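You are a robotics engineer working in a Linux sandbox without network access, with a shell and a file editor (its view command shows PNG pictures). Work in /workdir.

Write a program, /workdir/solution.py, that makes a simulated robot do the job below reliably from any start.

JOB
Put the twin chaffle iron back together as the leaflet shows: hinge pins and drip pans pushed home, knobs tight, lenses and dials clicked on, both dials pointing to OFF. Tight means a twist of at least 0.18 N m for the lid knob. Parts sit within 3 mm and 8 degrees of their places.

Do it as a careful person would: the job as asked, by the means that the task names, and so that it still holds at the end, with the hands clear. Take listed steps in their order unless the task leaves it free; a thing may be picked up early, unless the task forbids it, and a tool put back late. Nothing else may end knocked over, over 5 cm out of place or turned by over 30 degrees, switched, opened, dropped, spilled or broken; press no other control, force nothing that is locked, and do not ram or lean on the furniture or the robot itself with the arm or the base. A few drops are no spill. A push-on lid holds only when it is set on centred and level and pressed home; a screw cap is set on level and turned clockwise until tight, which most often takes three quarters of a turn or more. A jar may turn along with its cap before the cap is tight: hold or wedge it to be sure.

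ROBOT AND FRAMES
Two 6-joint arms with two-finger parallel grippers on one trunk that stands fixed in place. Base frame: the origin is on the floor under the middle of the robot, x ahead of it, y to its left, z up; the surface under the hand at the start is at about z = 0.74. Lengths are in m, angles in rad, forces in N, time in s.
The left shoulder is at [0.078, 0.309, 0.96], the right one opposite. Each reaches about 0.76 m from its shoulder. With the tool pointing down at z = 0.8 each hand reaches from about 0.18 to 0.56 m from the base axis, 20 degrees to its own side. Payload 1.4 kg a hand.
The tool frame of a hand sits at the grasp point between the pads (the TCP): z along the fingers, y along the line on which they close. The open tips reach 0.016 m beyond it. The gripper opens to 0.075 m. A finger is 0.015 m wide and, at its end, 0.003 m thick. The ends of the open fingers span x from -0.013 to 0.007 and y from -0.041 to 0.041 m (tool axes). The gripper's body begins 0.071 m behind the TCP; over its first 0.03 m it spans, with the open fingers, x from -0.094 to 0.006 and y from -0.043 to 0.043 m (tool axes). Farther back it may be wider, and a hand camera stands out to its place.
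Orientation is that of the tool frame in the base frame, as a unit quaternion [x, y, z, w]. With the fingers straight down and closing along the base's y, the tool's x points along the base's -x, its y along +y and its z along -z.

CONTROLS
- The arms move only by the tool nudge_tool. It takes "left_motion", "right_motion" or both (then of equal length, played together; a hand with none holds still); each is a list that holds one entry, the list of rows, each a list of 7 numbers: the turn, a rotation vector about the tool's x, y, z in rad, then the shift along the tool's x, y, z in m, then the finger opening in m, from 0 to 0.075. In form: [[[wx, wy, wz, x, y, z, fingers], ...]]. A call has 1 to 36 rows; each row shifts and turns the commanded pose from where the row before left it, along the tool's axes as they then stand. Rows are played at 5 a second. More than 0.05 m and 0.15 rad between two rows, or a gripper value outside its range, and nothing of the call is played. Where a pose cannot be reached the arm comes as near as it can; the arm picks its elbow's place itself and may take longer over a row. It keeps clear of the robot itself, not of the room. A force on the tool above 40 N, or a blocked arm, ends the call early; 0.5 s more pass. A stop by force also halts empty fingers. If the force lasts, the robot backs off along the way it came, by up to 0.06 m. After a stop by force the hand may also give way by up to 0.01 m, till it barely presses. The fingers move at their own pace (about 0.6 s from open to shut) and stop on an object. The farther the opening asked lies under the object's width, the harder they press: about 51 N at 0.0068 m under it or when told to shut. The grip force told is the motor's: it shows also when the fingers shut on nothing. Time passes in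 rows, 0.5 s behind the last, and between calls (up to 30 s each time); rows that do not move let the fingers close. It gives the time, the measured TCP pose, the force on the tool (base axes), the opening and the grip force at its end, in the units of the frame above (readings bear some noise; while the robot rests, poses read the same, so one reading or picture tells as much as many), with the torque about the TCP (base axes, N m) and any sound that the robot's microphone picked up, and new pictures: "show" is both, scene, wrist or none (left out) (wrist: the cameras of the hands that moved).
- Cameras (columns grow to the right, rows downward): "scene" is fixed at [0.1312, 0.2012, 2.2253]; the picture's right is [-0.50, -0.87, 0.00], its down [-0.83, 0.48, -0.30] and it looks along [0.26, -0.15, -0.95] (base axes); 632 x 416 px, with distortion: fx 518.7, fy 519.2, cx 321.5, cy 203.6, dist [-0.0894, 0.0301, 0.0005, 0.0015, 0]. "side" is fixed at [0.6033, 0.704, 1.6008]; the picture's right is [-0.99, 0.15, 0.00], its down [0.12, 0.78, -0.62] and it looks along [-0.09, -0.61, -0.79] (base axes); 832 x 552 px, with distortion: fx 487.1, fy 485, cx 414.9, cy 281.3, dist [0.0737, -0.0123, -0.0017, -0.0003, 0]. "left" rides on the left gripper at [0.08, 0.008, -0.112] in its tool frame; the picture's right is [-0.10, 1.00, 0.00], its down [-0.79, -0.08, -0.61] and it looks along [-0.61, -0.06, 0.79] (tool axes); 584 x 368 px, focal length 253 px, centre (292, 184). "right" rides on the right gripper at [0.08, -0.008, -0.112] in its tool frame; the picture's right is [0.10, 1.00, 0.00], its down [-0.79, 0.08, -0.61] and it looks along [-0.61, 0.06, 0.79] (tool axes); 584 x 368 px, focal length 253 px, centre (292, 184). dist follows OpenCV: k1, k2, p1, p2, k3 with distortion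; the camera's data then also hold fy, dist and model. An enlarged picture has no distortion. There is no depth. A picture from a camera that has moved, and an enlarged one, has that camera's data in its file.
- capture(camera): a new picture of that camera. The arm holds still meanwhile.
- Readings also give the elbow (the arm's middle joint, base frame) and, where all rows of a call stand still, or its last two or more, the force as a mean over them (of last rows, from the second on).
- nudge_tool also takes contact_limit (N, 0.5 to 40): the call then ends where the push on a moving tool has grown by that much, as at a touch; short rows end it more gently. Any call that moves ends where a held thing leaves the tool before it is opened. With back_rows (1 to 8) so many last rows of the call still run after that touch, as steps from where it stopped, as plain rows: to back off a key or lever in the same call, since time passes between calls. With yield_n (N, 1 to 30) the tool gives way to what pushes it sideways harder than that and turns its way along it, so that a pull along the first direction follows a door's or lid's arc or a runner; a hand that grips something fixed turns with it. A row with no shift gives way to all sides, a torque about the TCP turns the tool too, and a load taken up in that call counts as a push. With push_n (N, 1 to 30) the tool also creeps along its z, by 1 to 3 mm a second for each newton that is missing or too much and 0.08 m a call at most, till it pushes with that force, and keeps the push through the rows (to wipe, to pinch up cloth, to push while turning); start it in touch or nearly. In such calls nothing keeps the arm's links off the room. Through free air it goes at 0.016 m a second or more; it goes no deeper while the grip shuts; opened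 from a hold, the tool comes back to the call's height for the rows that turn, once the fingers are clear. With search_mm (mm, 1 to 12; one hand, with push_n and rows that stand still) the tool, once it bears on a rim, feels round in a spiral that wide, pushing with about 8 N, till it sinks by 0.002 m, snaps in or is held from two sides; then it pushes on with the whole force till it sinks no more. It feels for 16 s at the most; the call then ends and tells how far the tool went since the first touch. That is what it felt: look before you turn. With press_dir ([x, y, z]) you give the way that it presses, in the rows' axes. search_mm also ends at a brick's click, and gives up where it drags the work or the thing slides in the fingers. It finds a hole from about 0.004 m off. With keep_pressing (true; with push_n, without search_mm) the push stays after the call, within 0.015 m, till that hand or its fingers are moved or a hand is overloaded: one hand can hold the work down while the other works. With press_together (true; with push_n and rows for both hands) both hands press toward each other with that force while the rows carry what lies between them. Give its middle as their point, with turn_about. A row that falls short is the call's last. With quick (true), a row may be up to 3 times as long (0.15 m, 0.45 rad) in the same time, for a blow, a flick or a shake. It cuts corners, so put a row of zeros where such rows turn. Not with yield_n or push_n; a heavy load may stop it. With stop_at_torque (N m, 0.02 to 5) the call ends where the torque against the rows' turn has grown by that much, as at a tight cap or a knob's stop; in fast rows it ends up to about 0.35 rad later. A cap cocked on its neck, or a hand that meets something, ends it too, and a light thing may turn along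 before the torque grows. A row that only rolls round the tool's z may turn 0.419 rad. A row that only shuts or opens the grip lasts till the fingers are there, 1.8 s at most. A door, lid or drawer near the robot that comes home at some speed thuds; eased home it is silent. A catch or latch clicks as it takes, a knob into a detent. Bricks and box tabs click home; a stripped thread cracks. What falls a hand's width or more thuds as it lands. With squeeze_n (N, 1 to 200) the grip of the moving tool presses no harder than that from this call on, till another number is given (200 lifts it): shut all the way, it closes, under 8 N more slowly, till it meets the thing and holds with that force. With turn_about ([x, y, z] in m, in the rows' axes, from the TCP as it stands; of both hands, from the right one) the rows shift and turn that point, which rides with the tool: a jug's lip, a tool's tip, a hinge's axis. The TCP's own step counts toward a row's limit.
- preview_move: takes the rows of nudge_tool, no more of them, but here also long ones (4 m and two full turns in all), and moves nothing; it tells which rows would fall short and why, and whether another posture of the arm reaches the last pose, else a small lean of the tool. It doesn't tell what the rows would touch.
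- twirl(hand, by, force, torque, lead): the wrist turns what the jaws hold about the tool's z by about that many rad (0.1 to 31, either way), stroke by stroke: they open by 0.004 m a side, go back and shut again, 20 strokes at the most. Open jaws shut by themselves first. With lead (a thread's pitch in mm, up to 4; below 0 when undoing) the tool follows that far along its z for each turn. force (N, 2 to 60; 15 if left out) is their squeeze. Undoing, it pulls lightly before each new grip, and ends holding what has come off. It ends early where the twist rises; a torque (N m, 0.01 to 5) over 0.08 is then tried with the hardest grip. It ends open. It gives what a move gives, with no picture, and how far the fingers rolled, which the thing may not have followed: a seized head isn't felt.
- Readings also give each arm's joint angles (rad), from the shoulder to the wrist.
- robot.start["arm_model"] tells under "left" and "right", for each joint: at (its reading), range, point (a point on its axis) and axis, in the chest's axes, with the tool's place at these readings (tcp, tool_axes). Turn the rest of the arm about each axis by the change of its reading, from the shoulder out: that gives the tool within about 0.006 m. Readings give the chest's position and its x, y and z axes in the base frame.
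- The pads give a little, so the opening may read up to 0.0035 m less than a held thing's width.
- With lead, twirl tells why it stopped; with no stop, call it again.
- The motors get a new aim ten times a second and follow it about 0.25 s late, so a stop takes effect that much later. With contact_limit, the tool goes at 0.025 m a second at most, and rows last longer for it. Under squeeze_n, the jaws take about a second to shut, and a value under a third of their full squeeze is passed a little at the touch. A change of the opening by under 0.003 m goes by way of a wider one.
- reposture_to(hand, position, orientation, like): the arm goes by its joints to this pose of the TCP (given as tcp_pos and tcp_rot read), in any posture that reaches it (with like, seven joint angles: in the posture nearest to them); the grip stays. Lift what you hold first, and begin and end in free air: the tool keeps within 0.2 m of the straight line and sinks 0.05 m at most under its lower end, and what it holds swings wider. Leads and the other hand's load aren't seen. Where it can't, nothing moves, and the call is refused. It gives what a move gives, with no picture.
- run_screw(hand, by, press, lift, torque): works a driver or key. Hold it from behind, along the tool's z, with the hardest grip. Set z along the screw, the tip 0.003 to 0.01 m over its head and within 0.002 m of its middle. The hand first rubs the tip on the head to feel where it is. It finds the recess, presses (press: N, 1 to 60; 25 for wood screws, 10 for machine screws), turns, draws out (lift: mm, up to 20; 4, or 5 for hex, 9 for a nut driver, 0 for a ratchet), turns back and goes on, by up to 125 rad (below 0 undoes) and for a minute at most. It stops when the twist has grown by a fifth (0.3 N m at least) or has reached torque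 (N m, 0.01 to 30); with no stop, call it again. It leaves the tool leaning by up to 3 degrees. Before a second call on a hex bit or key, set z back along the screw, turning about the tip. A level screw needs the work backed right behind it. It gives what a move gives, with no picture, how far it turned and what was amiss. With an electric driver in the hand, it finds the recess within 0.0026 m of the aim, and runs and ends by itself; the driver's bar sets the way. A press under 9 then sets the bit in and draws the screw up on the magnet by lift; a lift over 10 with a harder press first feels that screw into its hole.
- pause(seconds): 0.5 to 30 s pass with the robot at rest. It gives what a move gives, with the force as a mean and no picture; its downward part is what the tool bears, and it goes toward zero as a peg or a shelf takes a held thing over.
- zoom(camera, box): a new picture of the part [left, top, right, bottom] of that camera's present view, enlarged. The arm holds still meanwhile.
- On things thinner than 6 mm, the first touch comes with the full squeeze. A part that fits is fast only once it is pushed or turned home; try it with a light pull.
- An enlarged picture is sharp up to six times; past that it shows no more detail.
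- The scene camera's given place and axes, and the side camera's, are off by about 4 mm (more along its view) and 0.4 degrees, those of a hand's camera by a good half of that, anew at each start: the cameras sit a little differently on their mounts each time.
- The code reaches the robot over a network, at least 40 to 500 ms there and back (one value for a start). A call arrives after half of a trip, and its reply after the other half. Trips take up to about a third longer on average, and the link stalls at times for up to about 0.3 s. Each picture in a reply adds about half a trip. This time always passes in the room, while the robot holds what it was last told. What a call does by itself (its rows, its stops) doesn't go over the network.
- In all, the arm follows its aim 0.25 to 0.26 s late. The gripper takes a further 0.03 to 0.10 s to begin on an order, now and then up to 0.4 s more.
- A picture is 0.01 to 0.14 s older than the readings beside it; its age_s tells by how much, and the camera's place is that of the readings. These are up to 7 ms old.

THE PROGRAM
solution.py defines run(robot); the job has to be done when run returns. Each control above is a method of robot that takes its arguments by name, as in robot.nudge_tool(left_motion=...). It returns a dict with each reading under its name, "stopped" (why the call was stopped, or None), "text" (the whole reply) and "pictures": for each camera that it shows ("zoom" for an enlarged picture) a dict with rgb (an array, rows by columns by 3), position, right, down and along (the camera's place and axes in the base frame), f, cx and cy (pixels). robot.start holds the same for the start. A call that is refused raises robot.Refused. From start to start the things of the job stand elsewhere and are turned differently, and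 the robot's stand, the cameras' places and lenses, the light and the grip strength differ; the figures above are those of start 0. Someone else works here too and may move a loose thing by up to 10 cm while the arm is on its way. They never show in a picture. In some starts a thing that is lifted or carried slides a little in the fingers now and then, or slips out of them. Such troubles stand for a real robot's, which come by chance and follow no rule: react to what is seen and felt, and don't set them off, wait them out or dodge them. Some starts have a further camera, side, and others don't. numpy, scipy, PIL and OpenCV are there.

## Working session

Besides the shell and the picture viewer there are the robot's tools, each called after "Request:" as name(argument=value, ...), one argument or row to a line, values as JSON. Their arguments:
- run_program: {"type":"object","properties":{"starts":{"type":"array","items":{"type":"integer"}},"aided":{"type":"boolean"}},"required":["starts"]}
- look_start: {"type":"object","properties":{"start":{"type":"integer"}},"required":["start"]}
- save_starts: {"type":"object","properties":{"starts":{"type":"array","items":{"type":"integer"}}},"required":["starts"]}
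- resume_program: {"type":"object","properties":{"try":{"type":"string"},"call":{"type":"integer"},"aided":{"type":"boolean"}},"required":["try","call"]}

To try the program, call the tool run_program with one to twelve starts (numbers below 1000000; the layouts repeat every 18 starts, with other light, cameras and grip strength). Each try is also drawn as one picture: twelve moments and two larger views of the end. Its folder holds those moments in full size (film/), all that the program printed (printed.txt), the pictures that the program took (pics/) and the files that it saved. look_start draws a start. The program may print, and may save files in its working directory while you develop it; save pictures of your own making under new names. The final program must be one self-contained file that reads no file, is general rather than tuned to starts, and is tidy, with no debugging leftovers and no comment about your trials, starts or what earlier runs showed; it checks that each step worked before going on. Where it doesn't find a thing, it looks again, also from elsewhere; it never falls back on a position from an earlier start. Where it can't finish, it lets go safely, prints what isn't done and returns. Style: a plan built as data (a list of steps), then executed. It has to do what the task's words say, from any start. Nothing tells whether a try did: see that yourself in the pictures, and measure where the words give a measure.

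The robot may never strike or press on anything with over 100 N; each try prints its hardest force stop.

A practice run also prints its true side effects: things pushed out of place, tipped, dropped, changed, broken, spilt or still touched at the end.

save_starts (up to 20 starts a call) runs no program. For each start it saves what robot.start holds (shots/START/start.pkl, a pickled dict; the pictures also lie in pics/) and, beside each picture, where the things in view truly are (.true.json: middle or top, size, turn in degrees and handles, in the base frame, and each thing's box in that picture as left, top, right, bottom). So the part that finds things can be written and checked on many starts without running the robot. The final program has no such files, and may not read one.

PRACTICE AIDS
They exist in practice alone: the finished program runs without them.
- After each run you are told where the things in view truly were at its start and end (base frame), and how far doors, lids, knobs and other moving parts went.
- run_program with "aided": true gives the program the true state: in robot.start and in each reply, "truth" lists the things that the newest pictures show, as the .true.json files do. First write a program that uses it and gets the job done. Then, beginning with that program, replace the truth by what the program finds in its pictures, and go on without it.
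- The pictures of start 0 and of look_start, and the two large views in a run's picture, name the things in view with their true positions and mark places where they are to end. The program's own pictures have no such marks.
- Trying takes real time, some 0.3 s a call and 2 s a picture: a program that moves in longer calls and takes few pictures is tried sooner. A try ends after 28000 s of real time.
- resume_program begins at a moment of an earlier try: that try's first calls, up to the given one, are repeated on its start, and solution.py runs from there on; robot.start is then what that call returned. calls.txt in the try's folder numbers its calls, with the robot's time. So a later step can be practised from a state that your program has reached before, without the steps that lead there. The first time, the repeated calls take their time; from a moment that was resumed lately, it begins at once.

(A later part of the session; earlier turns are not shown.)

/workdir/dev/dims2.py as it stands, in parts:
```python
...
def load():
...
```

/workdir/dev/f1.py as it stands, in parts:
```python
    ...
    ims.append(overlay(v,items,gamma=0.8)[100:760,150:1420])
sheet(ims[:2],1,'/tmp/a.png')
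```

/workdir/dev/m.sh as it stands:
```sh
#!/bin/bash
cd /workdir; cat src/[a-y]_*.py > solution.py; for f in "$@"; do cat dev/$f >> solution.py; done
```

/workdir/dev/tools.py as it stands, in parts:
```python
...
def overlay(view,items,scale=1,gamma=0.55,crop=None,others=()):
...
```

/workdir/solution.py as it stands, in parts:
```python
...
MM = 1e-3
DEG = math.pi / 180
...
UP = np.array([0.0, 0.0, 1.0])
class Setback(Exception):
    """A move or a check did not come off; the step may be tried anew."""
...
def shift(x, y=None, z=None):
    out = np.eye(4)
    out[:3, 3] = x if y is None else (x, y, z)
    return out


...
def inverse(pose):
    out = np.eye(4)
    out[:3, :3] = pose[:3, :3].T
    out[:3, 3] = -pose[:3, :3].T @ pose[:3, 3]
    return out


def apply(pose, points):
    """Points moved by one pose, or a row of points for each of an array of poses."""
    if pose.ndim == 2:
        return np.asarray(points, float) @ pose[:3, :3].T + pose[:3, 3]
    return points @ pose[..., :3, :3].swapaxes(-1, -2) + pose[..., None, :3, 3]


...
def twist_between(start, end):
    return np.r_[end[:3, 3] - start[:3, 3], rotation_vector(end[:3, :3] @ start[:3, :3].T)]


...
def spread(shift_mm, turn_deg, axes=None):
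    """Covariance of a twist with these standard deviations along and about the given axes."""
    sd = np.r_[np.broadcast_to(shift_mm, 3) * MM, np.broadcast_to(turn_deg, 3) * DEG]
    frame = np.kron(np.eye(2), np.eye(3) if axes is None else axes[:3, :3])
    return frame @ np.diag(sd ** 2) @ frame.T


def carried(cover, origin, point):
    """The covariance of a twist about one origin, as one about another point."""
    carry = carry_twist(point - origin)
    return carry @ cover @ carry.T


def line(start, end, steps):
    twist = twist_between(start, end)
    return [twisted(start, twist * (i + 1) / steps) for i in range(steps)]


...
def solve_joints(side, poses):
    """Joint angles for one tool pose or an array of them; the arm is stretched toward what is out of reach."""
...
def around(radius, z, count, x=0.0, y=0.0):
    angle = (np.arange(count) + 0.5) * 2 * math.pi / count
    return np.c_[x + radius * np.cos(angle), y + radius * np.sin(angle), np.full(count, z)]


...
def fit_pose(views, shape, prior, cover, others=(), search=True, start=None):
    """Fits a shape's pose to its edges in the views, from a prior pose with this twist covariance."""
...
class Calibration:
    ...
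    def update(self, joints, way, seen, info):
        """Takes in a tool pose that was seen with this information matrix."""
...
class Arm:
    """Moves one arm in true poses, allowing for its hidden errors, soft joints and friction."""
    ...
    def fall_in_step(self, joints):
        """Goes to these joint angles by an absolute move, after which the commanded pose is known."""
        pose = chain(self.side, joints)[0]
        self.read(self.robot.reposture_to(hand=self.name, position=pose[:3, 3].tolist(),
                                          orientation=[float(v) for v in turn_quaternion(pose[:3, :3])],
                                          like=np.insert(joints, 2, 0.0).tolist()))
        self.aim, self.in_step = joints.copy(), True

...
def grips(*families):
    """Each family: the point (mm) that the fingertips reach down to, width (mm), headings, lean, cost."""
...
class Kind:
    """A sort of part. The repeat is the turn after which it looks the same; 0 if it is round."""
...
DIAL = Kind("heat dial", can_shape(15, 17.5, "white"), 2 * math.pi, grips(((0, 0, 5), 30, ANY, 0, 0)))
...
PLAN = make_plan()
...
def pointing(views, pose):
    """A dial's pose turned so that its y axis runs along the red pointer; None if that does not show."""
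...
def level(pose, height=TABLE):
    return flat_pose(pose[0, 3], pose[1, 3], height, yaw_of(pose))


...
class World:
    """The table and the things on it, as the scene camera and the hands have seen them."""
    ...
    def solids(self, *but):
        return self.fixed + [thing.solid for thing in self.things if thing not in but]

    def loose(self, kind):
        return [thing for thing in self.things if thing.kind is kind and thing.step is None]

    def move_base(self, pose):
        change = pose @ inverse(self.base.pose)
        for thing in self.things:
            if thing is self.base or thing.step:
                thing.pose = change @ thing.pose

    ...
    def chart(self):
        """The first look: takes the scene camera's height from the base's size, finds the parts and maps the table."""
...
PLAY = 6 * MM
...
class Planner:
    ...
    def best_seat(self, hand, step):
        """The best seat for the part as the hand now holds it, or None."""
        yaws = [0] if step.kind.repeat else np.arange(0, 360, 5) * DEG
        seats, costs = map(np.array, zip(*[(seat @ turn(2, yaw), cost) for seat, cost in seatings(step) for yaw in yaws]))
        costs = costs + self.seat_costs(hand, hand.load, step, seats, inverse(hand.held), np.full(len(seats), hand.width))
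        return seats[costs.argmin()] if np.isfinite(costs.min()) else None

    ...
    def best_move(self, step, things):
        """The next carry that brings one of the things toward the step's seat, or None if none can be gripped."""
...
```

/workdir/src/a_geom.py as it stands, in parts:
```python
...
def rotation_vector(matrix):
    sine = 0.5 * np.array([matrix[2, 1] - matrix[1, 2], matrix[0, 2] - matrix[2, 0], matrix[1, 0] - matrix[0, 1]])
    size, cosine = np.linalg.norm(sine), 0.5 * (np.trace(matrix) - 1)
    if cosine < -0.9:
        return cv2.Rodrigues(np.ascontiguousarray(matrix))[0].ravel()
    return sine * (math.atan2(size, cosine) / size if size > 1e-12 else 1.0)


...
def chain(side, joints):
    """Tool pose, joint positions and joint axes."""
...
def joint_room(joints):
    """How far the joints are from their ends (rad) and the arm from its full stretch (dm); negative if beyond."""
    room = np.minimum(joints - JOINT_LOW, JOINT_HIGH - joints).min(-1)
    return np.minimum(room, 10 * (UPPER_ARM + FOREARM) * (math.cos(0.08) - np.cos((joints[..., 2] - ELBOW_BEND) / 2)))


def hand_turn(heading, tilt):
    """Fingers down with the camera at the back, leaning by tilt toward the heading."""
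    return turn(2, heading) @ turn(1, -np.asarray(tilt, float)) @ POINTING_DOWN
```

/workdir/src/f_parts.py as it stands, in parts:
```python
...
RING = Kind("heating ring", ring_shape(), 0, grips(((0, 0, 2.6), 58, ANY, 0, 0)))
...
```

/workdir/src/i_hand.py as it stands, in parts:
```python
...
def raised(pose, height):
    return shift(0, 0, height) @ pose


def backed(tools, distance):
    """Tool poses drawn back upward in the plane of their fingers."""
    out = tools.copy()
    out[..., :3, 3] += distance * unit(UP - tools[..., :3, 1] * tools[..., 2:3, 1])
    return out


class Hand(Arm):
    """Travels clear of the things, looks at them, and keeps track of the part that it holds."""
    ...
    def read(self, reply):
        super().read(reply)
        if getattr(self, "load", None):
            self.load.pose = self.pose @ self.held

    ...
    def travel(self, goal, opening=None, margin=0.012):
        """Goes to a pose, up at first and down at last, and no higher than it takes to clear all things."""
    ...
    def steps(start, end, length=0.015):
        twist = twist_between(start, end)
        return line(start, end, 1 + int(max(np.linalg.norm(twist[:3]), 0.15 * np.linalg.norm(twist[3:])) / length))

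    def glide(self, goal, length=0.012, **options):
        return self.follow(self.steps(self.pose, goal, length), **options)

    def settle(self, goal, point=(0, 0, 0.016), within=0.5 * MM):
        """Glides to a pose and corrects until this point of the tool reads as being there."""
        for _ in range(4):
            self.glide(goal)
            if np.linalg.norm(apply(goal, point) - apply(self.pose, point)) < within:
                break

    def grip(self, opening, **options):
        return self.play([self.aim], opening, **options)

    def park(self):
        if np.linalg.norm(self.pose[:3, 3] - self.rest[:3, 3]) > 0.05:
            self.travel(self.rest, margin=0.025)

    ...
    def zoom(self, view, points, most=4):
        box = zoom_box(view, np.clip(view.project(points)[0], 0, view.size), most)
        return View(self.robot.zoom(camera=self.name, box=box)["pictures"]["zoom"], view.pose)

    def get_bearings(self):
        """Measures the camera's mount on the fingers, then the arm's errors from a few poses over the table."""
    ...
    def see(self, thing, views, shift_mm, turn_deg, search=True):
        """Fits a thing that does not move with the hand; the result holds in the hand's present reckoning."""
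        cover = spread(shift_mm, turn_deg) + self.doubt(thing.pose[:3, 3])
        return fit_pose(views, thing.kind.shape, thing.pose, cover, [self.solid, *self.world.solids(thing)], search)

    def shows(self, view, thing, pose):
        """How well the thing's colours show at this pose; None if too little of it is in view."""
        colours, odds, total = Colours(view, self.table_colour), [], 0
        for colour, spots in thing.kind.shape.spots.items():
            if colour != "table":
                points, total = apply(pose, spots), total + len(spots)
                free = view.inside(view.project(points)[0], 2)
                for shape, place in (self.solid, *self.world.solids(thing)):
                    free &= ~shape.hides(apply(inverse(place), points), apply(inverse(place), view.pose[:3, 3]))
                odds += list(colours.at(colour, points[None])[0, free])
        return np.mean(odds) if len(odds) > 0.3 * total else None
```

View /tmp/leaf.png

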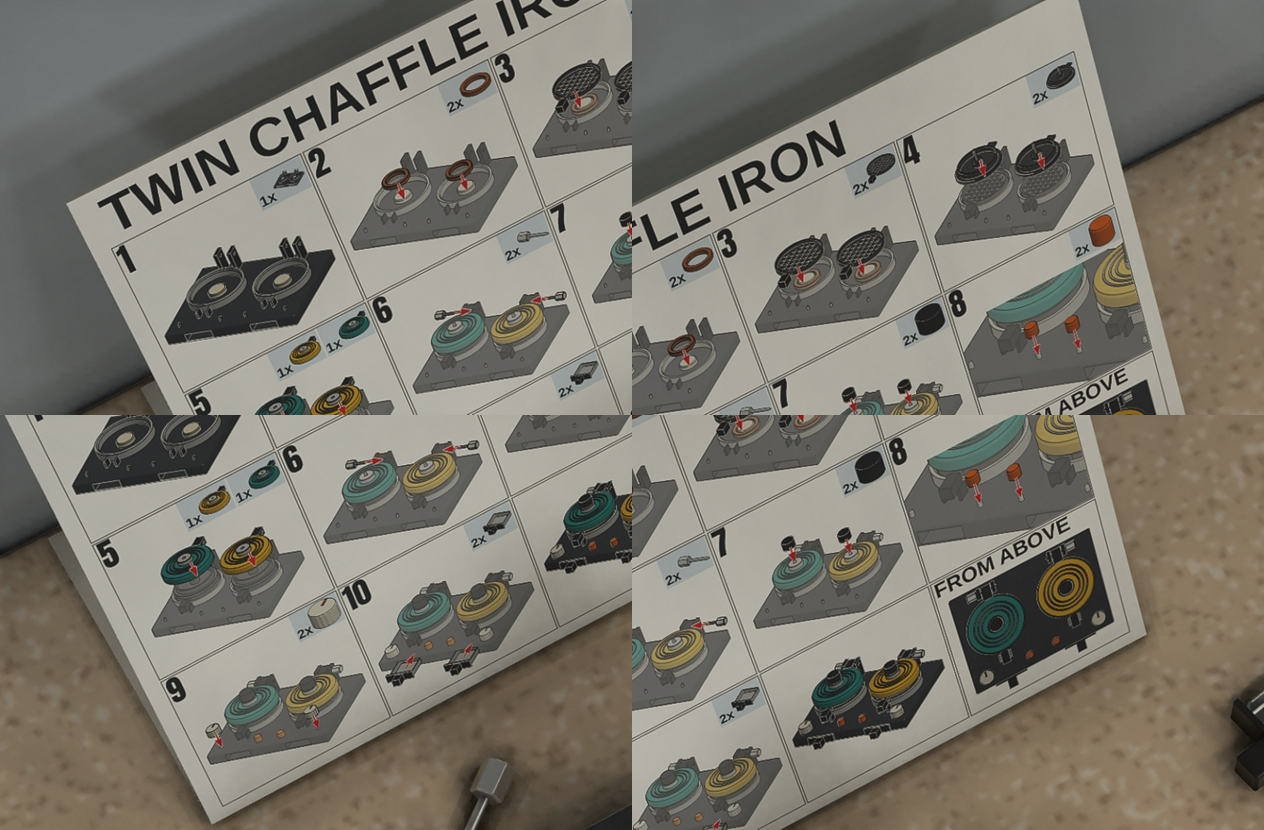

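View /tmp/lay0.png

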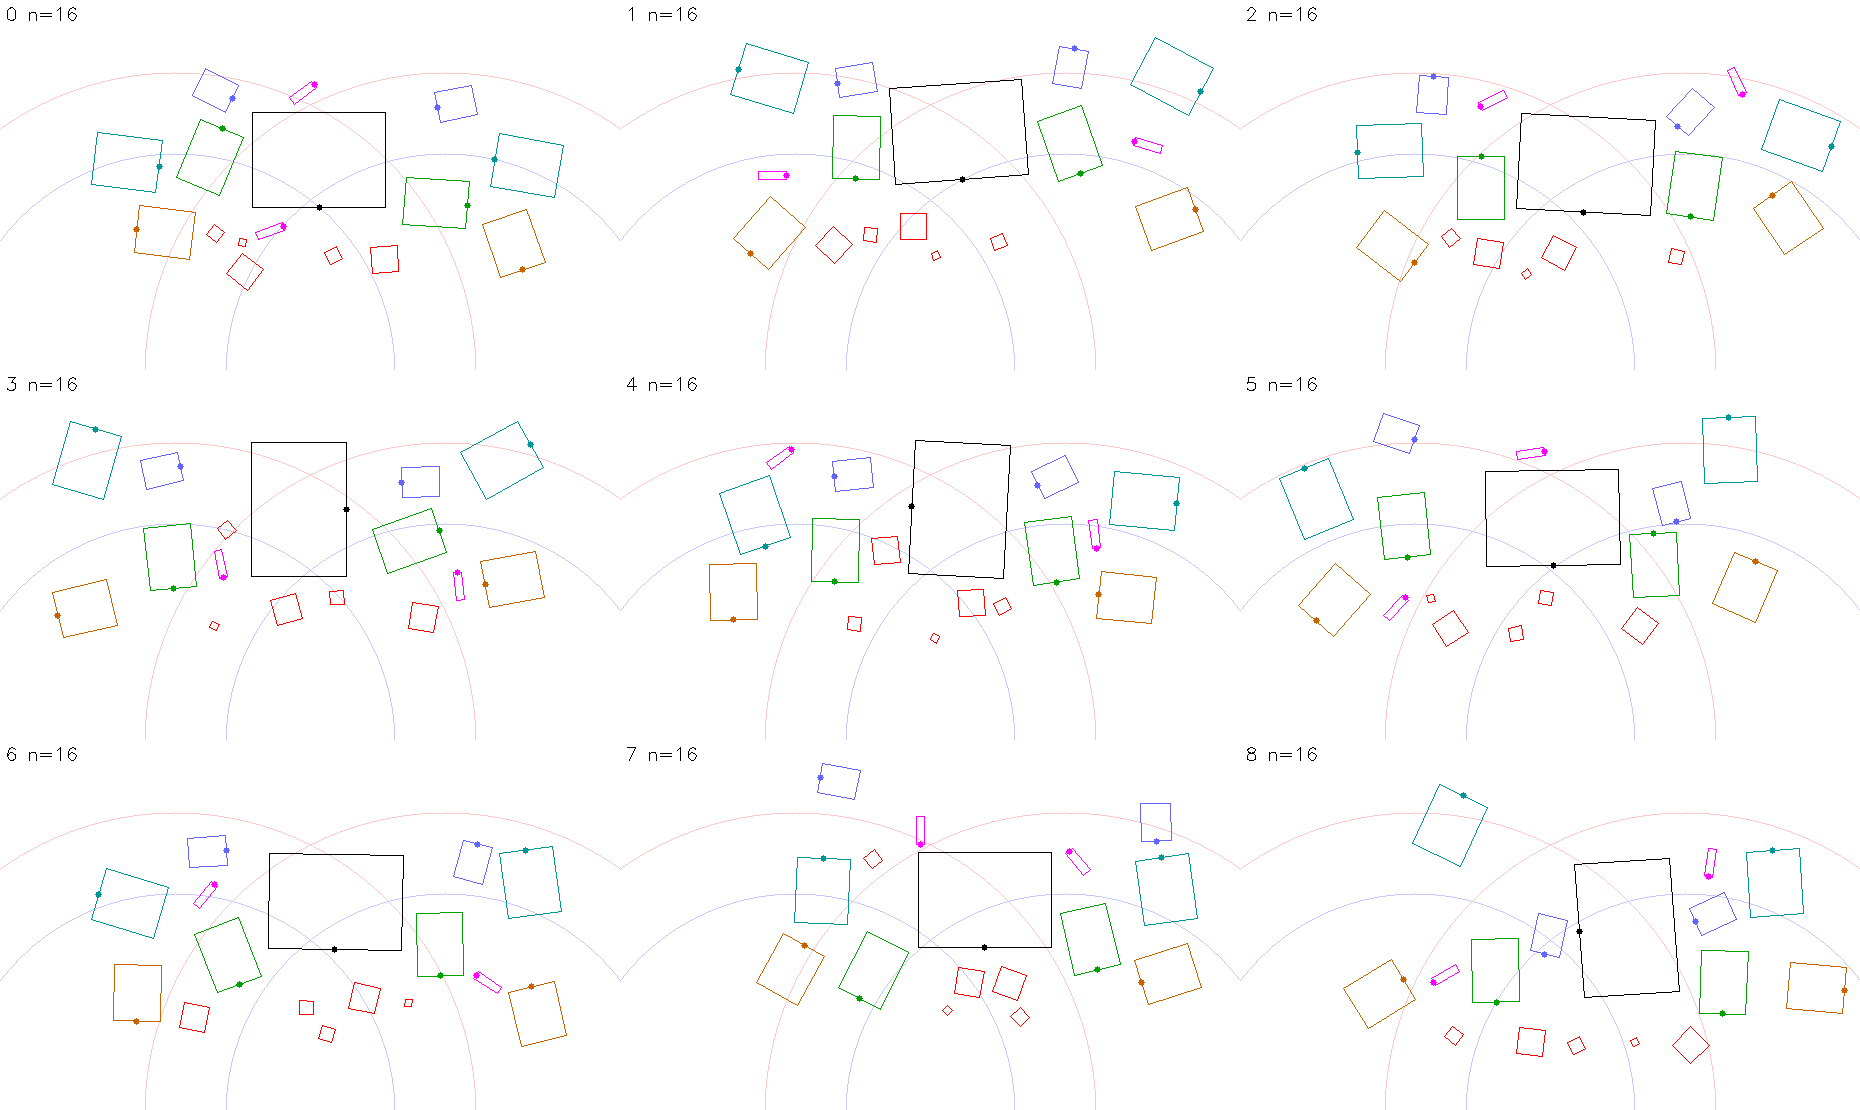

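```bash
cd /workdir; python3 - <<'EOF'
import re
p='src/i_hand.py'; s=open(p).read()
old=s[s.index("    def settle(self, goal"):s.index("    def grip(self")]
new='''    def settle(self, goal, point=(0, 0, 0.016), within=0.7 * MM):
        """Glides to a pose and corrects until this point of the tool reads as being there."""
        for _ in range(3):
            self.glide(goal, 0.006)
            if np.linalg.norm(apply(goal, point) - apply(self.pose, point)) < within:
                break

'''
s=s.replace(old,new)
s=s.replace('''    def shows(self, view''','''    def see_load(self, views, shift_mm, turn_deg):
        """Fits the held part, which may have shifted along and turned about the tool's axes by so much."""
        cover = carried(spread(shift_mm, turn_deg, self.pose), apply(self.pose, (0, 0, 0.01)), self.load.pose[:3, 3])
        return fit_pose(views, *self.load.solid, cover, [self.solid, *self.world.solids(self.load)])

    def hold(self, thing, pose):
        self.load, self.held, thing.pose = thing, inverse(self.pose) @ pose, pose

    def shows(self, view''')
open(p,'w').write(s)
EOF
cat > src/k_skills.py <<'EOF'


# ---------------------------------------------------------------- skills

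class Skills:
    """What one hand can do with the parts and the base."""

    def __init__(self, robot):
        self.world = World(robot)
        self.hands = [Hand(robot, name, self.world) for name in ("left", "right")]
        self.planner = Planner(self.world, self.hands)

    def use(self, hand):
        for other in self.hands:
            if other is not hand:
                other.park()

    def close_views(self, hand, points):
        view = hand.look()
        return [view, hand.zoom(view, points)]

    def sight(self, hand, thing, shift_mm):
        """Measures a thing that stands on the table."""
        views = self.close_views(hand, apply(thing.pose, 1.3 * thing.kind.shape.hull))
        fit = hand.see(thing, views, (shift_mm, shift_mm, 0.1), (0.05, 0.05, shift_mm * MM / DEG / thing.kind.shape.radius))
        shows = hand.shows(views[0], thing, fit.pose)
        note("sight", thing, views, fit, shows)
        if fit.seen < 0.25 or (shows is not None and shows < 0.4):
            raise Setback(f"the {thing.kind.name} is not where it was")
        thing.pose = level((pointing(views[1:], fit.pose) if thing.kind is DIAL else None) if False else fit.pose)
        return fit.pose

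    def pick(self, hand, thing, grip):
        grip, width = thing.kind.grips.poses[grip], thing.kind.grips.widths[grip]
        hand.travel(backed(thing.pose @ grip, 0.06), width + 2 * PLAY)
        pose = self.sight(hand, thing, 3)
        hand.glide(backed(pose @ grip, 0.022))
        pose = self.sight(hand, thing, 1.5)
        hand.settle(pose @ grip, within=1.2 * MM)
        hand.grip(0)
        if not -4.5 * MM < hand.width - width < 2 * MM:
            hand.grip(width + 2 * PLAY)
            raise Setback(f"the fingers did not close on the {thing.kind.name}")
        hand.hold(thing, self.sight(hand, thing, 1.5))
        hand.glide(raised(hand.pose, 0.015))

    def let_go(self, hand):
        hand.grip(hand.width + PLAY + 2 * MM)
        hand.load = None
        hand.glide(backed(hand.pose, 0.03), 0.006)

    def check_load(self, hand, views):
        """Measures the part in the fingers anew."""
        fit = hand.see_load(views, (0.5, 0.3, 0.5), (0.7, 1.5, 0.7))
        note("load", hand.load, views, fit, None)
        if fit.seen < 0.25:
            raise Setback(f"the {hand.load.kind.name} has moved in the fingers")
        hand.hold(hand.load, fit.pose)

    def press(self, hand, poses, force, at):
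        """Takes the held part along these poses, pressing a point of it with this force."""
        wrenches = [np.r_[force, 0, 0, 0]] * len(poses)
        return hand.follow([pose @ inverse(hand.held) for pose in poses], wrenches, apply(hand.held, at))

    def set_down(self, hand, pose):
        hand.travel(raised(pose, 0.025) @ inverse(hand.held))
        self.check_load(hand, self.close_views(hand, apply(hand.load.pose, 1.3 * hand.load.kind.shape.hull)))
        hand.settle(raised(pose, 0.005) @ inverse(hand.held), within=2 * MM)
        self.press(hand, line(hand.load.pose, pose, 4), -UP, np.zeros(3))
        hand.load.pose = level(hand.load.pose)
        self.let_go(hand)

    def sight_seat(self, hand, step):
        """Measures the base and the held part in the same pictures; gives the base's pose."""
        base, key = self.world.base, np.array(step.key) * MM
        around_key = np.vstack([around(0.03, z, 8) + key for z in (0, 0.01)])
        views = self.close_views(hand, np.vstack([apply(hand.load.pose, np.vstack([around_key, hand.load.kind.shape.hull])),
                                                  apply(base.pose @ step.seat, around_key)]))
        fit = hand.see(base, views, (2, 2, 0.1), (0.05, 0.05, 0.7))
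        note("base", base, views, fit, None)
        if fit.seen < 0.25:
            raise Setback("the base is not where it was")
        self.world.move_base(level(fit.pose))
        self.check_load(hand, views)
        return fit.pose

    def insert(self, hand, step):
        """Lines the held part up before its seat and feels it in."""
        seat, key = self.planner.best_seat(hand, step), np.array(step.key) * MM
        if seat is None:
            raise Setback(f"the {step} cannot be put in from this grip")
        start = shift(step.way * ((step.seat[:3, 3] - seat[:3, 3]) @ step.way - (step.entry + 3) * MM)) @ seat
        hand.travel(raised(self.world.base.pose @ start, 0.025) @ inverse(hand.held))
        base = self.sight_seat(hand, step)
        for _ in range(3):
            hand.settle(base @ start @ inverse(hand.held), apply(hand.held, key))
            base = self.sight_seat(hand, step)
            miss = apply(inverse(base) @ hand.load.pose, key) - apply(start, key)
            note("miss", miss)
            if np.linalg.norm(np.cross(miss, step.way)) < 1.0 * MM:
                break
        way = base[:3, :3] @ step.way
        across = np.cross(way, base[:3, 0] if step.way[2] else UP)
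        across = np.array([across, np.cross(way, across)])

        def short():
            left = (apply(base @ seat, key) - apply(hand.load.pose, key))
            note("short", left @ base[:3, :3])
            return left @ way

        depth = (seat[:3, 3] - start[:3, 3]) @ step.way
        first = shift(way * min(depth, 0.009)) @ base @ start
        self.press(hand, line(base @ start, first, 6), 0 * way, key)
        for radius in (1.5, 2.5, 3.5):
            if short() < max(depth - 0.0065, 0.0015):
                break
            angles = np.arange(18) * 45 * DEG
            swings = np.c_[np.cos(angles), np.sin(angles)] * np.minimum(np.minimum(angles, angles[::-1]) / 2, 1)[:, None]
            self.press(hand, [shift(swing @ across * radius * MM) @ first for swing in swings], 2 * way, key)
        self.press(hand, hand.steps(first, base @ seat, 0.003), 0 * way, key)
        short()
        note("text", self.press(hand, [base @ seat] * 3, step.force * way, key))
        short()
        self.press(hand, [base @ seat], 0 * way, key)
        short()
        thing = hand.load
        thing.step = step
        self.let_go(hand)
        thing.pose = self.world.base.pose @ seat
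        views = self.close_views(hand, apply(thing.pose, 1.3 * thing.kind.shape.hull))
        base = hand.see(self.world.base, views, (2, 2, 0.1), (0.05, 0.05, 0.7)).pose
        self.world.move_base(level(base))
        fit = fit_pose(views, thing.kind.shape, base @ seat, spread(1.5, 2), [hand.solid, *self.world.solids(thing)])
        note("seated", thing, views, fit, None)
        note("offset", twist_between(seat, inverse(base) @ fit.pose))
EOF
cat > src/l_job.py <<'EOF'


# ---------------------------------------------------------------- the job

class Job(Skills):
    def prepare(self):
        for hand in self.hands:
            hand.fall_in_step(solve_joints(hand.side, hand.rest))
        self.world.chart()
        for hand in self.hands:
            self.use(hand)
            hand.get_bearings()

    def execute(self, step):
        for _ in range(4):
            move = self.planner.best_move(step, self.world.loose(step.kind))
            note("move", step, move)
            self.use(move.hand)
            self.pick(move.hand, move.thing, move.grip)
            if move.stopover is None:
                return self.insert(move.hand, step)
            self.set_down(move.hand, move.stopover)
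EOF
cat > dev/hooks.py <<'EOF'


import pickle, time, os, sys, json
np.set_printoptions(precision=1, suppress=True, linewidth=200)
exec(open('/workdir/dev/tools.py').read())
LOG = open('log.txt', 'w')
CTX = {'n': 0, 'calls': 0, 't': 0, 'truth': None}
CFG = json.load(open('/workdir/dev/cfg.json'))
def log(*a):
    print(*a, file=LOG, flush=True)
def mmv(t):
    return np.r_[t[:3] * 1e3, t[3:] / DEG].round(1) if len(t) == 6 else (np.asarray(t) * 1e3).round(1)
class Counted:
    def __init__(self, robot):
        self._r = robot; self.start = robot.start; self.Refused = robot.Refused
    def __getattr__(self, name):
        f = getattr(self._r, name)
        def call(**k):
            CTX['calls'] += 1
            r = f(**k); CTX['t'] = r.get('time', CTX['t'])
            if r.get('truth'): CTX['truth'] = r['truth']
            for l in r['text'].split('\n'):
                if 'sound' in l.lower() or 'heard' in l.lower(): log('   SOUND', l[:200])
            return r
        return call
def note(what, *a):
    if a and isinstance(a[0], Thing):
        thing, views, fit, shows = a; CTX['n'] += 1
        sd = np.sqrt(np.diag(fit.cover))
        log(f' {what} #{CTX["n"]} {thing.kind.name} seen={fit.seen:.2f} n={fit.count} shows={shows if shows is None else round(float(shows),2)} d', mmv(twist_between(thing.pose, fit.pose)), 'sd', mmv(sd)[:3])
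        if CFG.get('pics'):
            os.makedirs('o', exist_ok=True); J = CTX['job']
            h = min(J.hands, key=lambda h: np.linalg.norm(h.pose[:3, 3] - views[0].pose[:3, 3]))
            others = [h.solid] + J.world.solids(thing)
            cv2.imwrite(f'o/{CTX["n"]:03d}.jpg', np.hstack([overlay(v, [(thing.kind.shape, fit.pose)], others=others) for v in views])[..., ::-1], [1, 92])
    elif what == 'move':
        st, m = a
        log(f'MOVE t={CTX["t"]:.0f} {st}', m and (m.hand.name, round(m.cost, 1), m.thing.pose[:2, 3].round(3).tolist(), 'grip', int(m.grip), 'tilt', round(math.degrees(math.acos(-m.thing.kind.grips.poses[m.grip][2, 2]))), m.stopover is not None and m.stopover[:2, 3].round(2).tolist()))
    elif what == 'text':
        if CFG.get('text'): log(a[0])
    else:
        log(' ', what, *[mmv(x) if isinstance(x, np.ndarray) else x for x in a])
_look = Hand.look
def look(self):
    before = self.pose; v = _look(self)
    if CFG.get('v', 0) or not v.located: log(f'    look {self.name} located={v.located} innov', mmv(twist_between(before, self.pose)))
    return v
Hand.look = look
_follow = Arm.follow
def follow(self, poses, wrenches=None, *a, **k):
    try:
        return _follow(self, poses, wrenches, *a, **k)
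    finally:
        r = self.reply
        if CFG.get('v', 0) or r['stopped']: log(f'    {"press" if wrenches is not None else "follow"} {self.name[0]} t={r["time"]:.0f} n={len(poses)} err', mmv(twist_between(poses[-1], self.pose)), 'lag', ((self.aim - self.joints) * 1e3).round(0), 'F', np.array(r[self.name + '_wrist_force']).round(0), 'w=%.1f' % (self.width * 1e3), r['stopped'] or '')
Arm.follow = follow
def _named():
    d = {k: v for k, v in globals().items() if isinstance(v, Kind) or (isinstance(v, type) and v.__module__ == Kind.__module__)}
    d.update({f'step{i}': s for i, s in enumerate(PLAN)}); d['robot'] = CTX['robot']
    return d
def save_state(job, name):
    ids = {id(v): k for k, v in _named().items()}
    class P(pickle.Pickler):
        def persistent_id(self, o): return ids.get(id(o))
    m = job.world.map; job.world.map = None
    if not os.path.exists('map.pkl'):
        with open('map.pkl', 'wb') as f: P(f).dump(m)
    for h in job.hands: h.reply = {k: v for k, v in h.reply.items() if k != 'pictures'}
    with open(f'{name}.pkl', 'wb') as f: P(f).dump((job, CTX['calls']))
    job.world.map = m
    log(f'STATE {name} call={CTX["calls"]} t={CTX["t"]:.0f} cpu={time.process_time():.0f}')
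def load_state(path):
    d = _named()
    class U(pickle.Unpickler):
        def persistent_load(self, k): return d[k]
    job, CTX['calls'] = U(open(path, 'rb')).load()
    job.world.map = U(open(os.path.join(os.path.dirname(path), 'map.pkl'), 'rb')).load()
    return job
EOF
cat > dev/r1.py <<'EOF'
def run(robot):
    CTX['robot'] = robot = Counted(robot)
    if CFG.get('resume'):
        job = CTX['job'] = load_state('/workdir/runs/%s/s%d.pkl' % tuple(CFG['resume'])); first = CFG['resume'][1]
    else:
        job = CTX['job'] = Job(robot); job.prepare(); first = 0
    for i in CFG.get('steps') or range(first, CFG.get('last', 18)):
        save_state(job, f's{i}')
        job.execute(PLAN[i])
    save_state(job, f's{i+1}')
    for h in job.hands: h.park()
EOF
echo '{"v":1,"pics":1,"last":4}' > dev/cfg.json; dev/m.sh hooks.py r1.py; python3 -c "import ast;ast.parse(open('solution.py').read())"
```

```text
(no output)
```

Request:
run_program(
  starts=[2],
)

```text
start 2: the program crashed; ended at 112 s after 51 calls; force stops 0; side effects: none; picture: runs/014_start2/film.png
truly, at the start (base frame, m): twin chaffle iron base middle [0.523, -0.08, 0.781], turned -93.0 degrees; heating ring middle [0.325, 0.137, 0.744], turned -99.0 degrees; lower waffle plate middle [0.471, 0.153, 0.748], turned 90.0 degrees; upper waffle plate middle [0.342, 0.35, 0.764], turned 143.0 degrees; teal iron lid middle [0.553, 0.355, 0.755], turned 2.0 degrees; hinge pin middle [0.666, 0.127, 0.748], turned -64.0 degrees; drip pan middle [0.678, 0.261, 0.75], turned 86.0 degrees; heating ring middle [0.327, -0.02, 0.744], turned -119.0 degrees; lower waffle plate middle [0.476, -0.321, 0.748], turned -98.0 degrees; upper waffle plate middle [0.404, -0.529, 0.764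], turned -56.0 degrees; yellow iron lid middle [0.588, -0.558, 0.755], turned 160.0 degrees; hinge pin middle [0.708, -0.415, 0.748], turned 25.0 degrees; drip pan middle [0.64, -0.312, 0.75], turned -132.0 degrees; lid knob middle [0.361, 0.221, 0.75], turned 129.0 degrees; heat dial middle [0.318, -0.281, 0.749], turned 168.0 degrees; lamp lens middle [0.28, 0.052, 0.747], turned 126.0 degrees
truly, at the end (base frame, m): twin chaffle iron base middle [0.523, -0.08, 0.781], turned -93.0 degrees; heating ring middle [0.325, 0.137, 0.744], turned -99.0 degrees; lower waffle plate middle [0.471, 0.153, 0.748], turned 90.0 degrees; upper waffle plate middle [0.342, 0.35, 0.764], turned 143.0 degrees; teal iron lid middle [0.553, 0.355, 0.755], turned 2.0 degrees; hinge pin middle [0.666, 0.127, 0.748], turned -64.0 degrees; drip pan middle [0.678, 0.261, 0.75], turned 86.0 degrees; heating ring middle [0.327, -0.02, 0.744], turned -119.0 degrees; lower waffle plate middle [0.476, -0.321, 0.748], turned -98.0 degrees; upper waffle plate middle [0.404, -0.529, 0.764], turned -56.0 degrees; yellow iron lid middle [0.588, -0.558, 0.755], turned 160.0 degrees; hinge pin middle [0.708, -0.415, 0.748], turned 25.0 degrees; drip pan middle [0.64, -0.312, 0.75], turned -132.0 degrees; lid knob middle [0.361, 0.221, 0.75], turned 129.0 degrees; heat dial middle [0.318, -0.281, 0.749], turned 168.0 degrees; lamp lens middle [0.28, 0.052, 0.747], turned 126.0 degrees
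Traceback (most recent call last):
  File "solution.py", line 1833, in run
    job.execute(PLAN[i])
    ~~~~~~~~~~~^^^^^^^^^
  File "solution.py", line 1743, in execute
    self.pick(move.hand, move.thing, move.grip)
    ~~~~~~~~~^^^^^^^^^^^^^^^^^^^^^^^^^^^^^^^^^^
  File "solution.py", line 1632, in pick
    raise Setback(f"the fingers did not close on the {thing.kind.name}")
<run_path>.Setback: the fingers did not close on the heating ring
```

```bash
cd /workdir/runs/014_start2; cut -c1-190 log.txt | tail -22; ls o; tail -3 calls.txt | cut -c1-300; cat > /workdir/dev/o.py <<'EOF'
import sys,cv2,numpy as np,glob
d=sorted(glob.glob('/workdir/runs/'+sys.argv[1]+'*'))[0]; ims=[]
half='z' in sys.argv[2:]
for n in sys.argv[2:]:
    if n=='z': continue
    i=cv2.imread(f'{d}/o/{int(n):03d}.jpg'); i=i[:,i.shape[1]//2:].copy() if half else i
    cv2.putText(i,n,(5,20),0,0.6,(0,255,255),1); ims.append(i)
if half:
    if len(ims)%2: ims.append(ims[0]*0)
    ims=[np.hstack(ims[k:k+2]) for k in range(0,len(ims),2)]
cv2.imwrite('/tmp/a.png',np.vstack(ims))
EOF
python3 /workdir/dev/o.py 014 1 2
```

```text
    follow l t=55 n=52 err [-0.9  0.9  2.5  0.7  0.1  0.5] lag [-3. -9.  6.  3. -1.  2.] F [2. 2. 1.] w=74.8 
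    follow r t=64 n=41 err [-1.   1.9 -2.6  0.3  0.4 -0.4] lag [ 3.  8. -8. -4.  0. -3.] F [-3. -0.  0.] w=75.3 
    look right located=True innov [-2.5  1.2  3.3 -1.6  2.5 -2.3]
    follow r t=70 n=20 err [-0.9 -2.6  0.5 -0.6  0.3  0.5] lag [  5.   8.  -6. -13.   7.   8.] F [-3. -1. -0.] w=75.3 
    look right located=True innov [-2.5 -1.2  0.3 -0.1 -0.1 -0. ]
    follow r t=77 n=28 err [ 2.1 -0.7  3.  -0.3 -0.6 -0.4] lag [ -6. -13.   5.  -3. -11. -11.] F [ 2. -1.  0.] w=75.3 
    look right located=True innov [-0.6  0.6 -1.9  0.2  0.1 -0. ]
    follow r t=83 n=24 err [ 0.5  1.1  0.8  0.3  0.1 -0.1] lag [  4. -14.  10.   5.   6.  -3.] F [ 3. -1. -0.] w=75.3 
    look right located=True innov [-0.3 -2.2 -0.2 -0.2 -0.1  0. ]
    follow r t=88 n=20 err [-3.  -1.3 -4.3 -0.4  0.7  0.4] lag [ -6.  10. -11.  -8.   2.   6.] F [-3. -1.  0.] w=75.3 
    look right located=True innov [-0.3  0.2  0.7 -0.  -0.   0.1]
STATE s0 call=39 t=88 cpu=12
MOVE t=88 heating ring (left) ('right', np.float64(3.7), [0.323, -0.02], 'grip', 411, 'tilt', 40, False)
    follow r t=99 n=42 err [5.2 0.9 3.4 0.3 0.5 0.4] lag [ 21. -14.  16. -12.  18.  29.] F [ 1.  1. -0.] w=69.7 
    look right located=True innov [ 1.5  1.6 -1.5 -0.  -0.1  0.1]
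 sight #1 heating ring seen=0.56 n=370 shows=0.88 d [-0.1  0.2  1.1  0.  -0.3 -0.3] sd [0.2 0.  0.1]
    follow r t=100 n=4 err [ 6.8  2.5 39.2  0.3  0.7  0.8] lag [  43.  108.   78. -148.   42.   66.] F [ 1.  2. -1.] w=69.7 
    look right located=True innov [-0.  -0.1 -0.4 -0.   0.   0. ]
 sight #2 heating ring seen=0.57 n=370 shows=0.88 d [ 0.1  0.1  1.1  0.1 -0.2 -0.2] sd [0.2 0.  0.1]
    follow r t=103 n=11 err [ 7.3  2.6 71.3  0.6  0.4  1.4] lag [  59.  234.  115. -269.   63.   88.] F [-1. -1.  1.] w=69.7 
    follow r t=106 n=12 err [ 6.4  1.1 70.3 -0.1  0.6  1.5] lag [  58.  231.  116. -278.   59.   89.] F [-1. -2.  0.] w=69.7 
    follow r t=110 n=12 err [ 7.9  2.3 70.9  0.3  0.3  1.6] lag [  59.  232.  115. -266.   59.   94.] F [ 0. -2.  0.] w=69.7 
001.jpg
002.jpg
49 109.6 s nudge_tool
50 110.8 s nudge_tool
51 112.1 s nudge_tool
```

View /tmp/a.png

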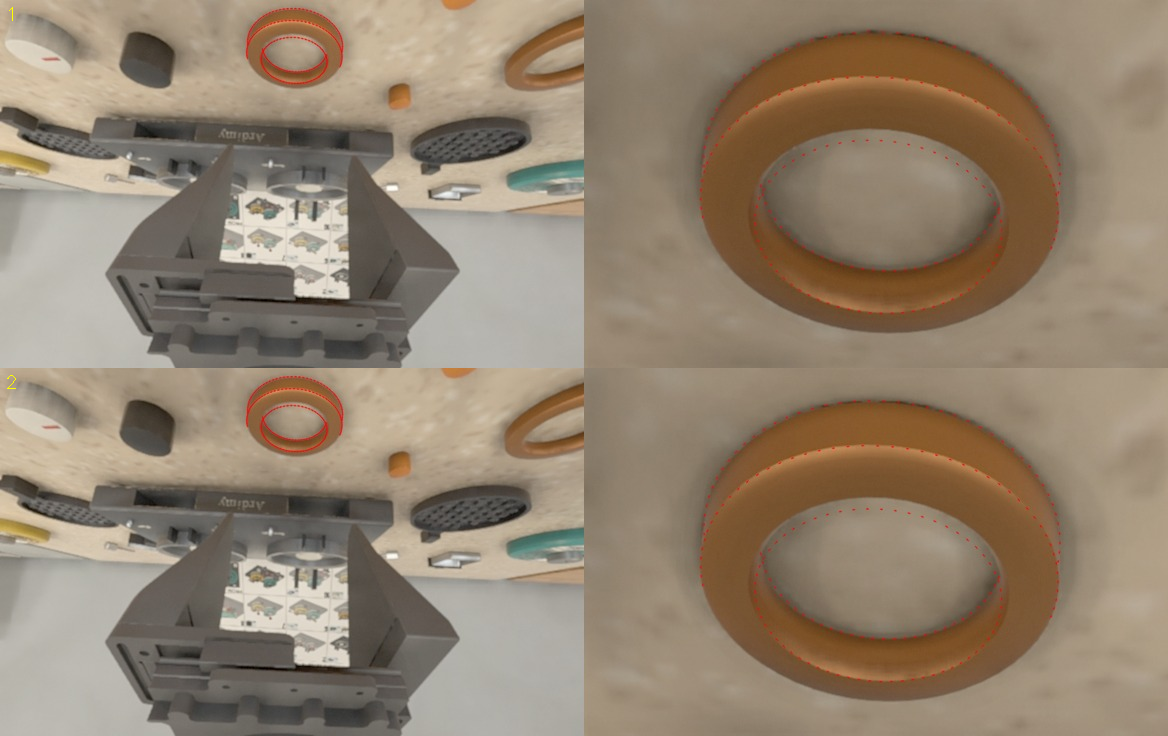

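```bash
cd /workdir; cat > dev/e9.py <<'EOF'
def run(robot):
    CTX['robot'] = robot = Counted(robot)
    job = CTX['job'] = load_state('/workdir/runs/014_start2/s0.pkl')
    h = job.hands[1]; m = job.planner.best_move(PLAN[0], job.world.loose(RING))
    g = m.thing.pose @ RING.grips.poses[m.grip]
    h.travel(backed(g, 0.06), 0.07); log(h.reply['text'])
    np.set_printoptions(precision=3)
    log(chain(-1, solve_joints(-1, g))[1], solve_joints(-1, g))
    ch = inverse(h.pose) @ g
    log(robot.preview_move(right_motion=[[[*rotation_vector(ch[:3, :3]).tolist(), *ch[:3, 3].tolist(), 0.07]]])['text'])
    h.glide(backed(g, 0.02)); log(h.reply['text'])
    robot.capture(camera='scene')
    robot.capture(camera='side')
EOF
dev/m.sh hooks.py e9.py
```

```text
(no output)
```

Request:
resume_program(
  try="014_start2",
  call=39,
)

```text
start 2: the program ran to its end; ended at 99 s after 6 calls; force stops 0; side effects: none; picture: runs/015_start2/film.png
truly, at the start (base frame, m): twin chaffle iron base middle [0.523, -0.08, 0.781], turned -93.0 degrees; heating ring middle [0.325, 0.137, 0.744], turned -99.0 degrees; lower waffle plate middle [0.471, 0.153, 0.748], turned 90.0 degrees; upper waffle plate middle [0.342, 0.35, 0.764], turned 143.0 degrees; teal iron lid middle [0.553, 0.355, 0.755], turned 2.0 degrees; hinge pin middle [0.666, 0.127, 0.748], turned -64.0 degrees; drip pan middle [0.678, 0.261, 0.75], turned 86.0 degrees; heating ring middle [0.327, -0.02, 0.744], turned -119.0 degrees; lower waffle plate middle [0.476, -0.321, 0.748], turned -98.0 degrees; upper waffle plate middle [0.404, -0.529, 0.764], turned -56.0 degrees; yellow iron lid middle [0.588, -0.558, 0.755], turned 160.0 degrees; hinge pin middle [0.708, -0.415,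 0.748], turned 25.0 degrees; drip pan middle [0.64, -0.312, 0.75], turned -132.0 degrees; lid knob middle [0.361, 0.221, 0.75], turned 129.0 degrees; heat dial middle [0.318, -0.281, 0.749], turned 168.0 degrees; lamp lens middle [0.28, 0.052, 0.747], turned 126.0 degrees
truly, at the end (base frame, m): twin chaffle iron base middle [0.523, -0.08, 0.781], turned -93.0 degrees; heating ring middle [0.325, 0.137, 0.744], turned -99.0 degrees; lower waffle plate middle [0.471, 0.153, 0.748], turned 90.0 degrees; upper waffle plate middle [0.342, 0.35, 0.764], turned 143.0 degrees; teal iron lid middle [0.553, 0.355, 0.755], turned 2.0 degrees; hinge pin middle [0.666, 0.127, 0.748], turned -64.0 degrees; drip pan middle [0.678, 0.261, 0.75], turned 86.0 degrees; heating ring middle [0.327, -0.02, 0.744], turned -119.0 degrees; lower waffle plate middle [0.476, -0.321, 0.748], turned -98.0 degrees; upper waffle plate middle [0.404, -0.529, 0.764], turned -56.0 degrees; yellow iron lid middle [0.588, -0.558, 0.755], turned 160.0 degrees; hinge pin middle [0.708, -0.415, 0.748], turned 25.0 degrees; drip pan middle [0.64, -0.312, 0.75], turned -132.0 degrees; lid knob middle [0.361, 0.221, 0.75], turned 129.0 degrees; heat dial middle [0.318, -0.281, 0.749], turned 168.0 degrees; lamp lens middle [0.28, 0.052, 0.747], turned 126.0 degrees
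```

```bash
cd /workdir/runs/015_start2; cut -c1-700 log.txt; ls pics; python3 -c "
import cv2,glob,numpy as np
a=cv2.imread(sorted(glob.glob('pics/*scene.png'))[-1]);b=cv2.imread(sorted(glob.glob('pics/*side.png'))[-1])
a=cv2.resize(a,None,fx=b.shape[0]/a.shape[0],fy=b.shape[0]/a.shape[0]); cv2.imwrite('/tmp/a.png',(255*(np.hstack([a,b])/255.)**0.7).astype(np.uint8))"
```

```text
    follow r t=98 n=42 err [5.1 0.9 3.  0.5 0.7 0. ] lag [ 23. -15.  17. -15.  22.  21.] F [ 2.  2. -0.] w=69.7 
time: 98.4
left_tcp_pos: [0.12, 0.5164, 1.0013]
left_tcp_rot: [-0.612, 0.791, 0.008, 0.008]
left_wrist_force: [0.5, 1.1, -1.2]
left_mean force: [0.28, 0.47, 0.13]
left_moment: [-0.05, 0.01, -0.01]
left_width: 0.0748
left_gripper_force: 0.1
left_joint angles: [-1.302, -0.031, 0.0, 1.77, 1.381, 1.573, 0.016]
left_elbow: [0.0621, 0.3092, 1.224]
right_tcp_pos: [0.3206, -0.0063, 0.8245]
right_tcp_rot: [0.05, 0.94, 0.004, 0.337]
right_wrist_force: [1.8, 2.4, -0.3]
right_mean force: [1.08, 1.81, -0.35]
right_moment: [-0.03, 0.02, 0.06]
right_width: 0.0697
right_gripper_force: 0.0
right_joint angles: [1.0, 0.396, 0.0, 2.073, 0.281, 2.152, 0.99]
right_elbow: [0.1262, -0.1978, 1.2012]
right joints allow a turn about the tool's z of: [1.047, 0.0]
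chest position: [0.0001, -0.0001, 0.96]
chest axes: [[1.0, 0.0, 0.0], [0.0, 1.0, 0.0], [0.0, 0.0, 1.0]]
[[ 0.06  -0.3    0.96 ]
 [ 0.071 -0.283  0.96 ]
 [ 0.147 -0.162  1.182]
 [ 0.231 -0.03   0.984]
 [ 0.244 -0.009  0.914]
 [ 0.244 -0.009  0.914]] [1.006 0.574 2.14  0.091 2.195 1.031]
right hand would fall short: row 1 (row 1: the arm would meet the robot's body; short by 0.063 m and 0.0 rad; no clear posture reaches the last pose from here; it does with the tool turned by [-0.122, 0.209, -0.105] rad about the base axes)
    follow r t=99 n=4 err [ 5.2  1.1 43.5  0.6  0.7  0. ] lag [  42.  127.   73. -171.   43.   38.] F [ 2.  2. -0.] w=69.7 
time: 99.3
left_tcp_pos: [0.12, 0.5164, 1.0013]
left_tcp_rot: [-0.612, 0.791, 0.008, 0.008]
left_wrist_force: [0.5, 0.3, 0.4]
left_moment: [0.0, -0.03, 0.01]
left_width: 0.0748
left_gripper_force: 0.2
left_joint angles: [-1.302, -0.031, 0.0, 1.77, 1.381, 1.573, 0.016]
left_elbow: [0.0621, 0.3092, 1.224]
right_tcp_pos: [0.3206, -0.0063, 0.8245]
right_tcp_rot: [0.05, 0.94, 0.004, 0.337]
right_wrist_force: [1.9, 2.2, -0.3]
right_moment: [-0.05, 0.03, 0.04]
right_width: 0.0697
right_gripper_force: 0.1
right_joint angles: [1.0, 0.396, 0.0, 2.073, 0.281, 2.152, 0.99]
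right_elbow: [0.1262, -0.1978, 1.2012]
right hand out of reach, approached as far as the arm can: row 1 (row 1: the arm would meet the robot's body; short by 0.021 m and 0.035 rad)
right joints allow a turn about the tool's z of: [1.047, 0.0]
chest position: [0.0001, -0.0001, 0.96]
chest axes: [[1.0, 0.0, 0.0], [0.0, 1.0, 0.0], [0.0, 0.0, 1.0]]
051_right.json
051_right.png
057_scene.json
057_scene.png
058_side.json
058_side.png
```

View /tmp/a.png

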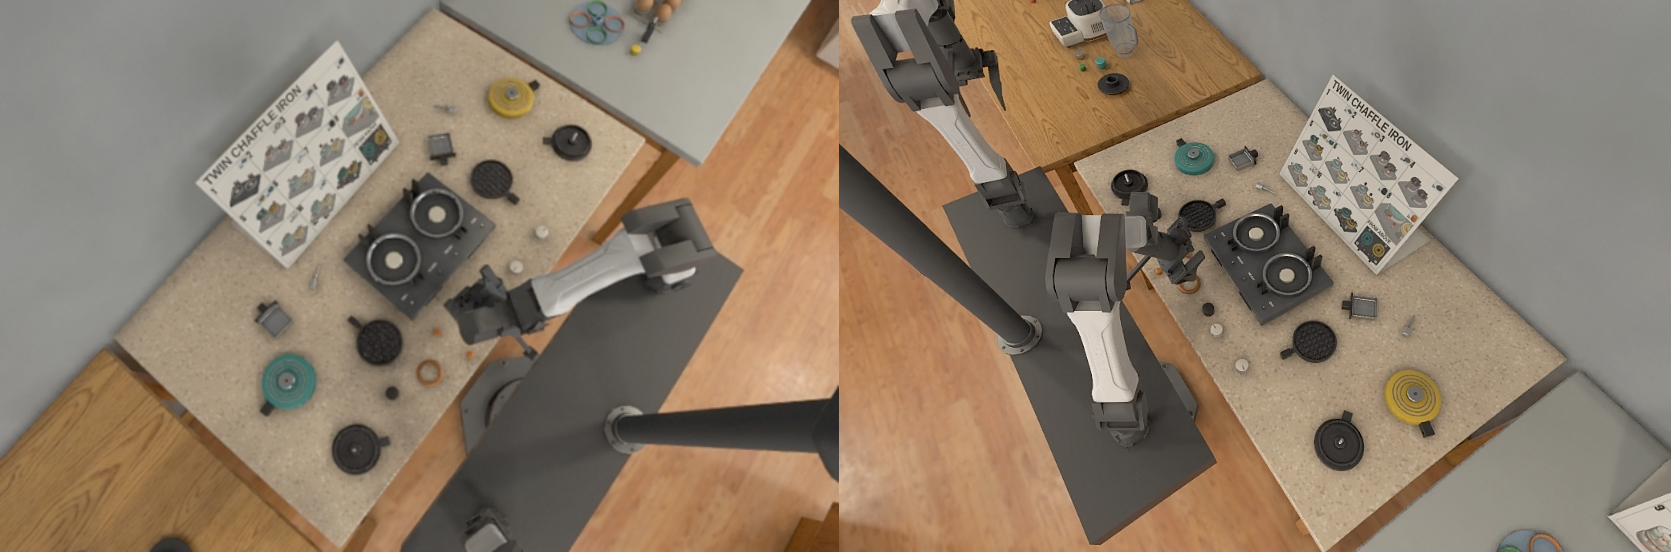

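```bash
cd /workdir; cat > dev/e9.py <<'EOF'
import re
def run(robot):
    CTX['robot'] = robot = Counted(robot)
    job = CTX['job'] = load_state('/workdir/runs/014_start2/s0.pkl')
    h = job.hands[1]; out = []; rnd = np.random.default_rng(1)
    def row(a, b):
        ch = inverse(a) @ b
        return [*rotation_vector(ch[:3, :3]).tolist(), *ch[:3, 3].tolist(), 0.07]
    now = chain(-1, h.aim)[0]
    while len(out) < 130:
        R = hand_turn(rnd.uniform(-2, 2), rnd.uniform(-15, 55) * DEG); y = rnd.uniform(-0.62, 0.1); z = rnd.uniform(0.745, 0.92)
        a = shift(0.42, y, z) @ R; b = shift(0.14, y, z) @ R
        P = np.array(line(a, b, 14))
        ok = joint_room(solve_joints(-1, np.array([a, *P]))) > 0.03
        if not ok[:8].all(): continue
        n = 14 if ok.all() else int(np.argmin(ok)) - 1
        P = [a, *P[:n]]
        t = robot.preview_move(right_motion=[[row(now, raised(a, 0.05)), row(raised(a, 0.05), a)] + [row(p, q) for p, q in zip(P, P[1:])]])['text']
        out.append((P, t)); log(round(y, 2), round(z, 2), t[:230])
    pickle.dump(out, open('probe.pkl', 'wb'))
EOF
dev/m.sh hooks.py e9.py
```

```text
(no output)
```

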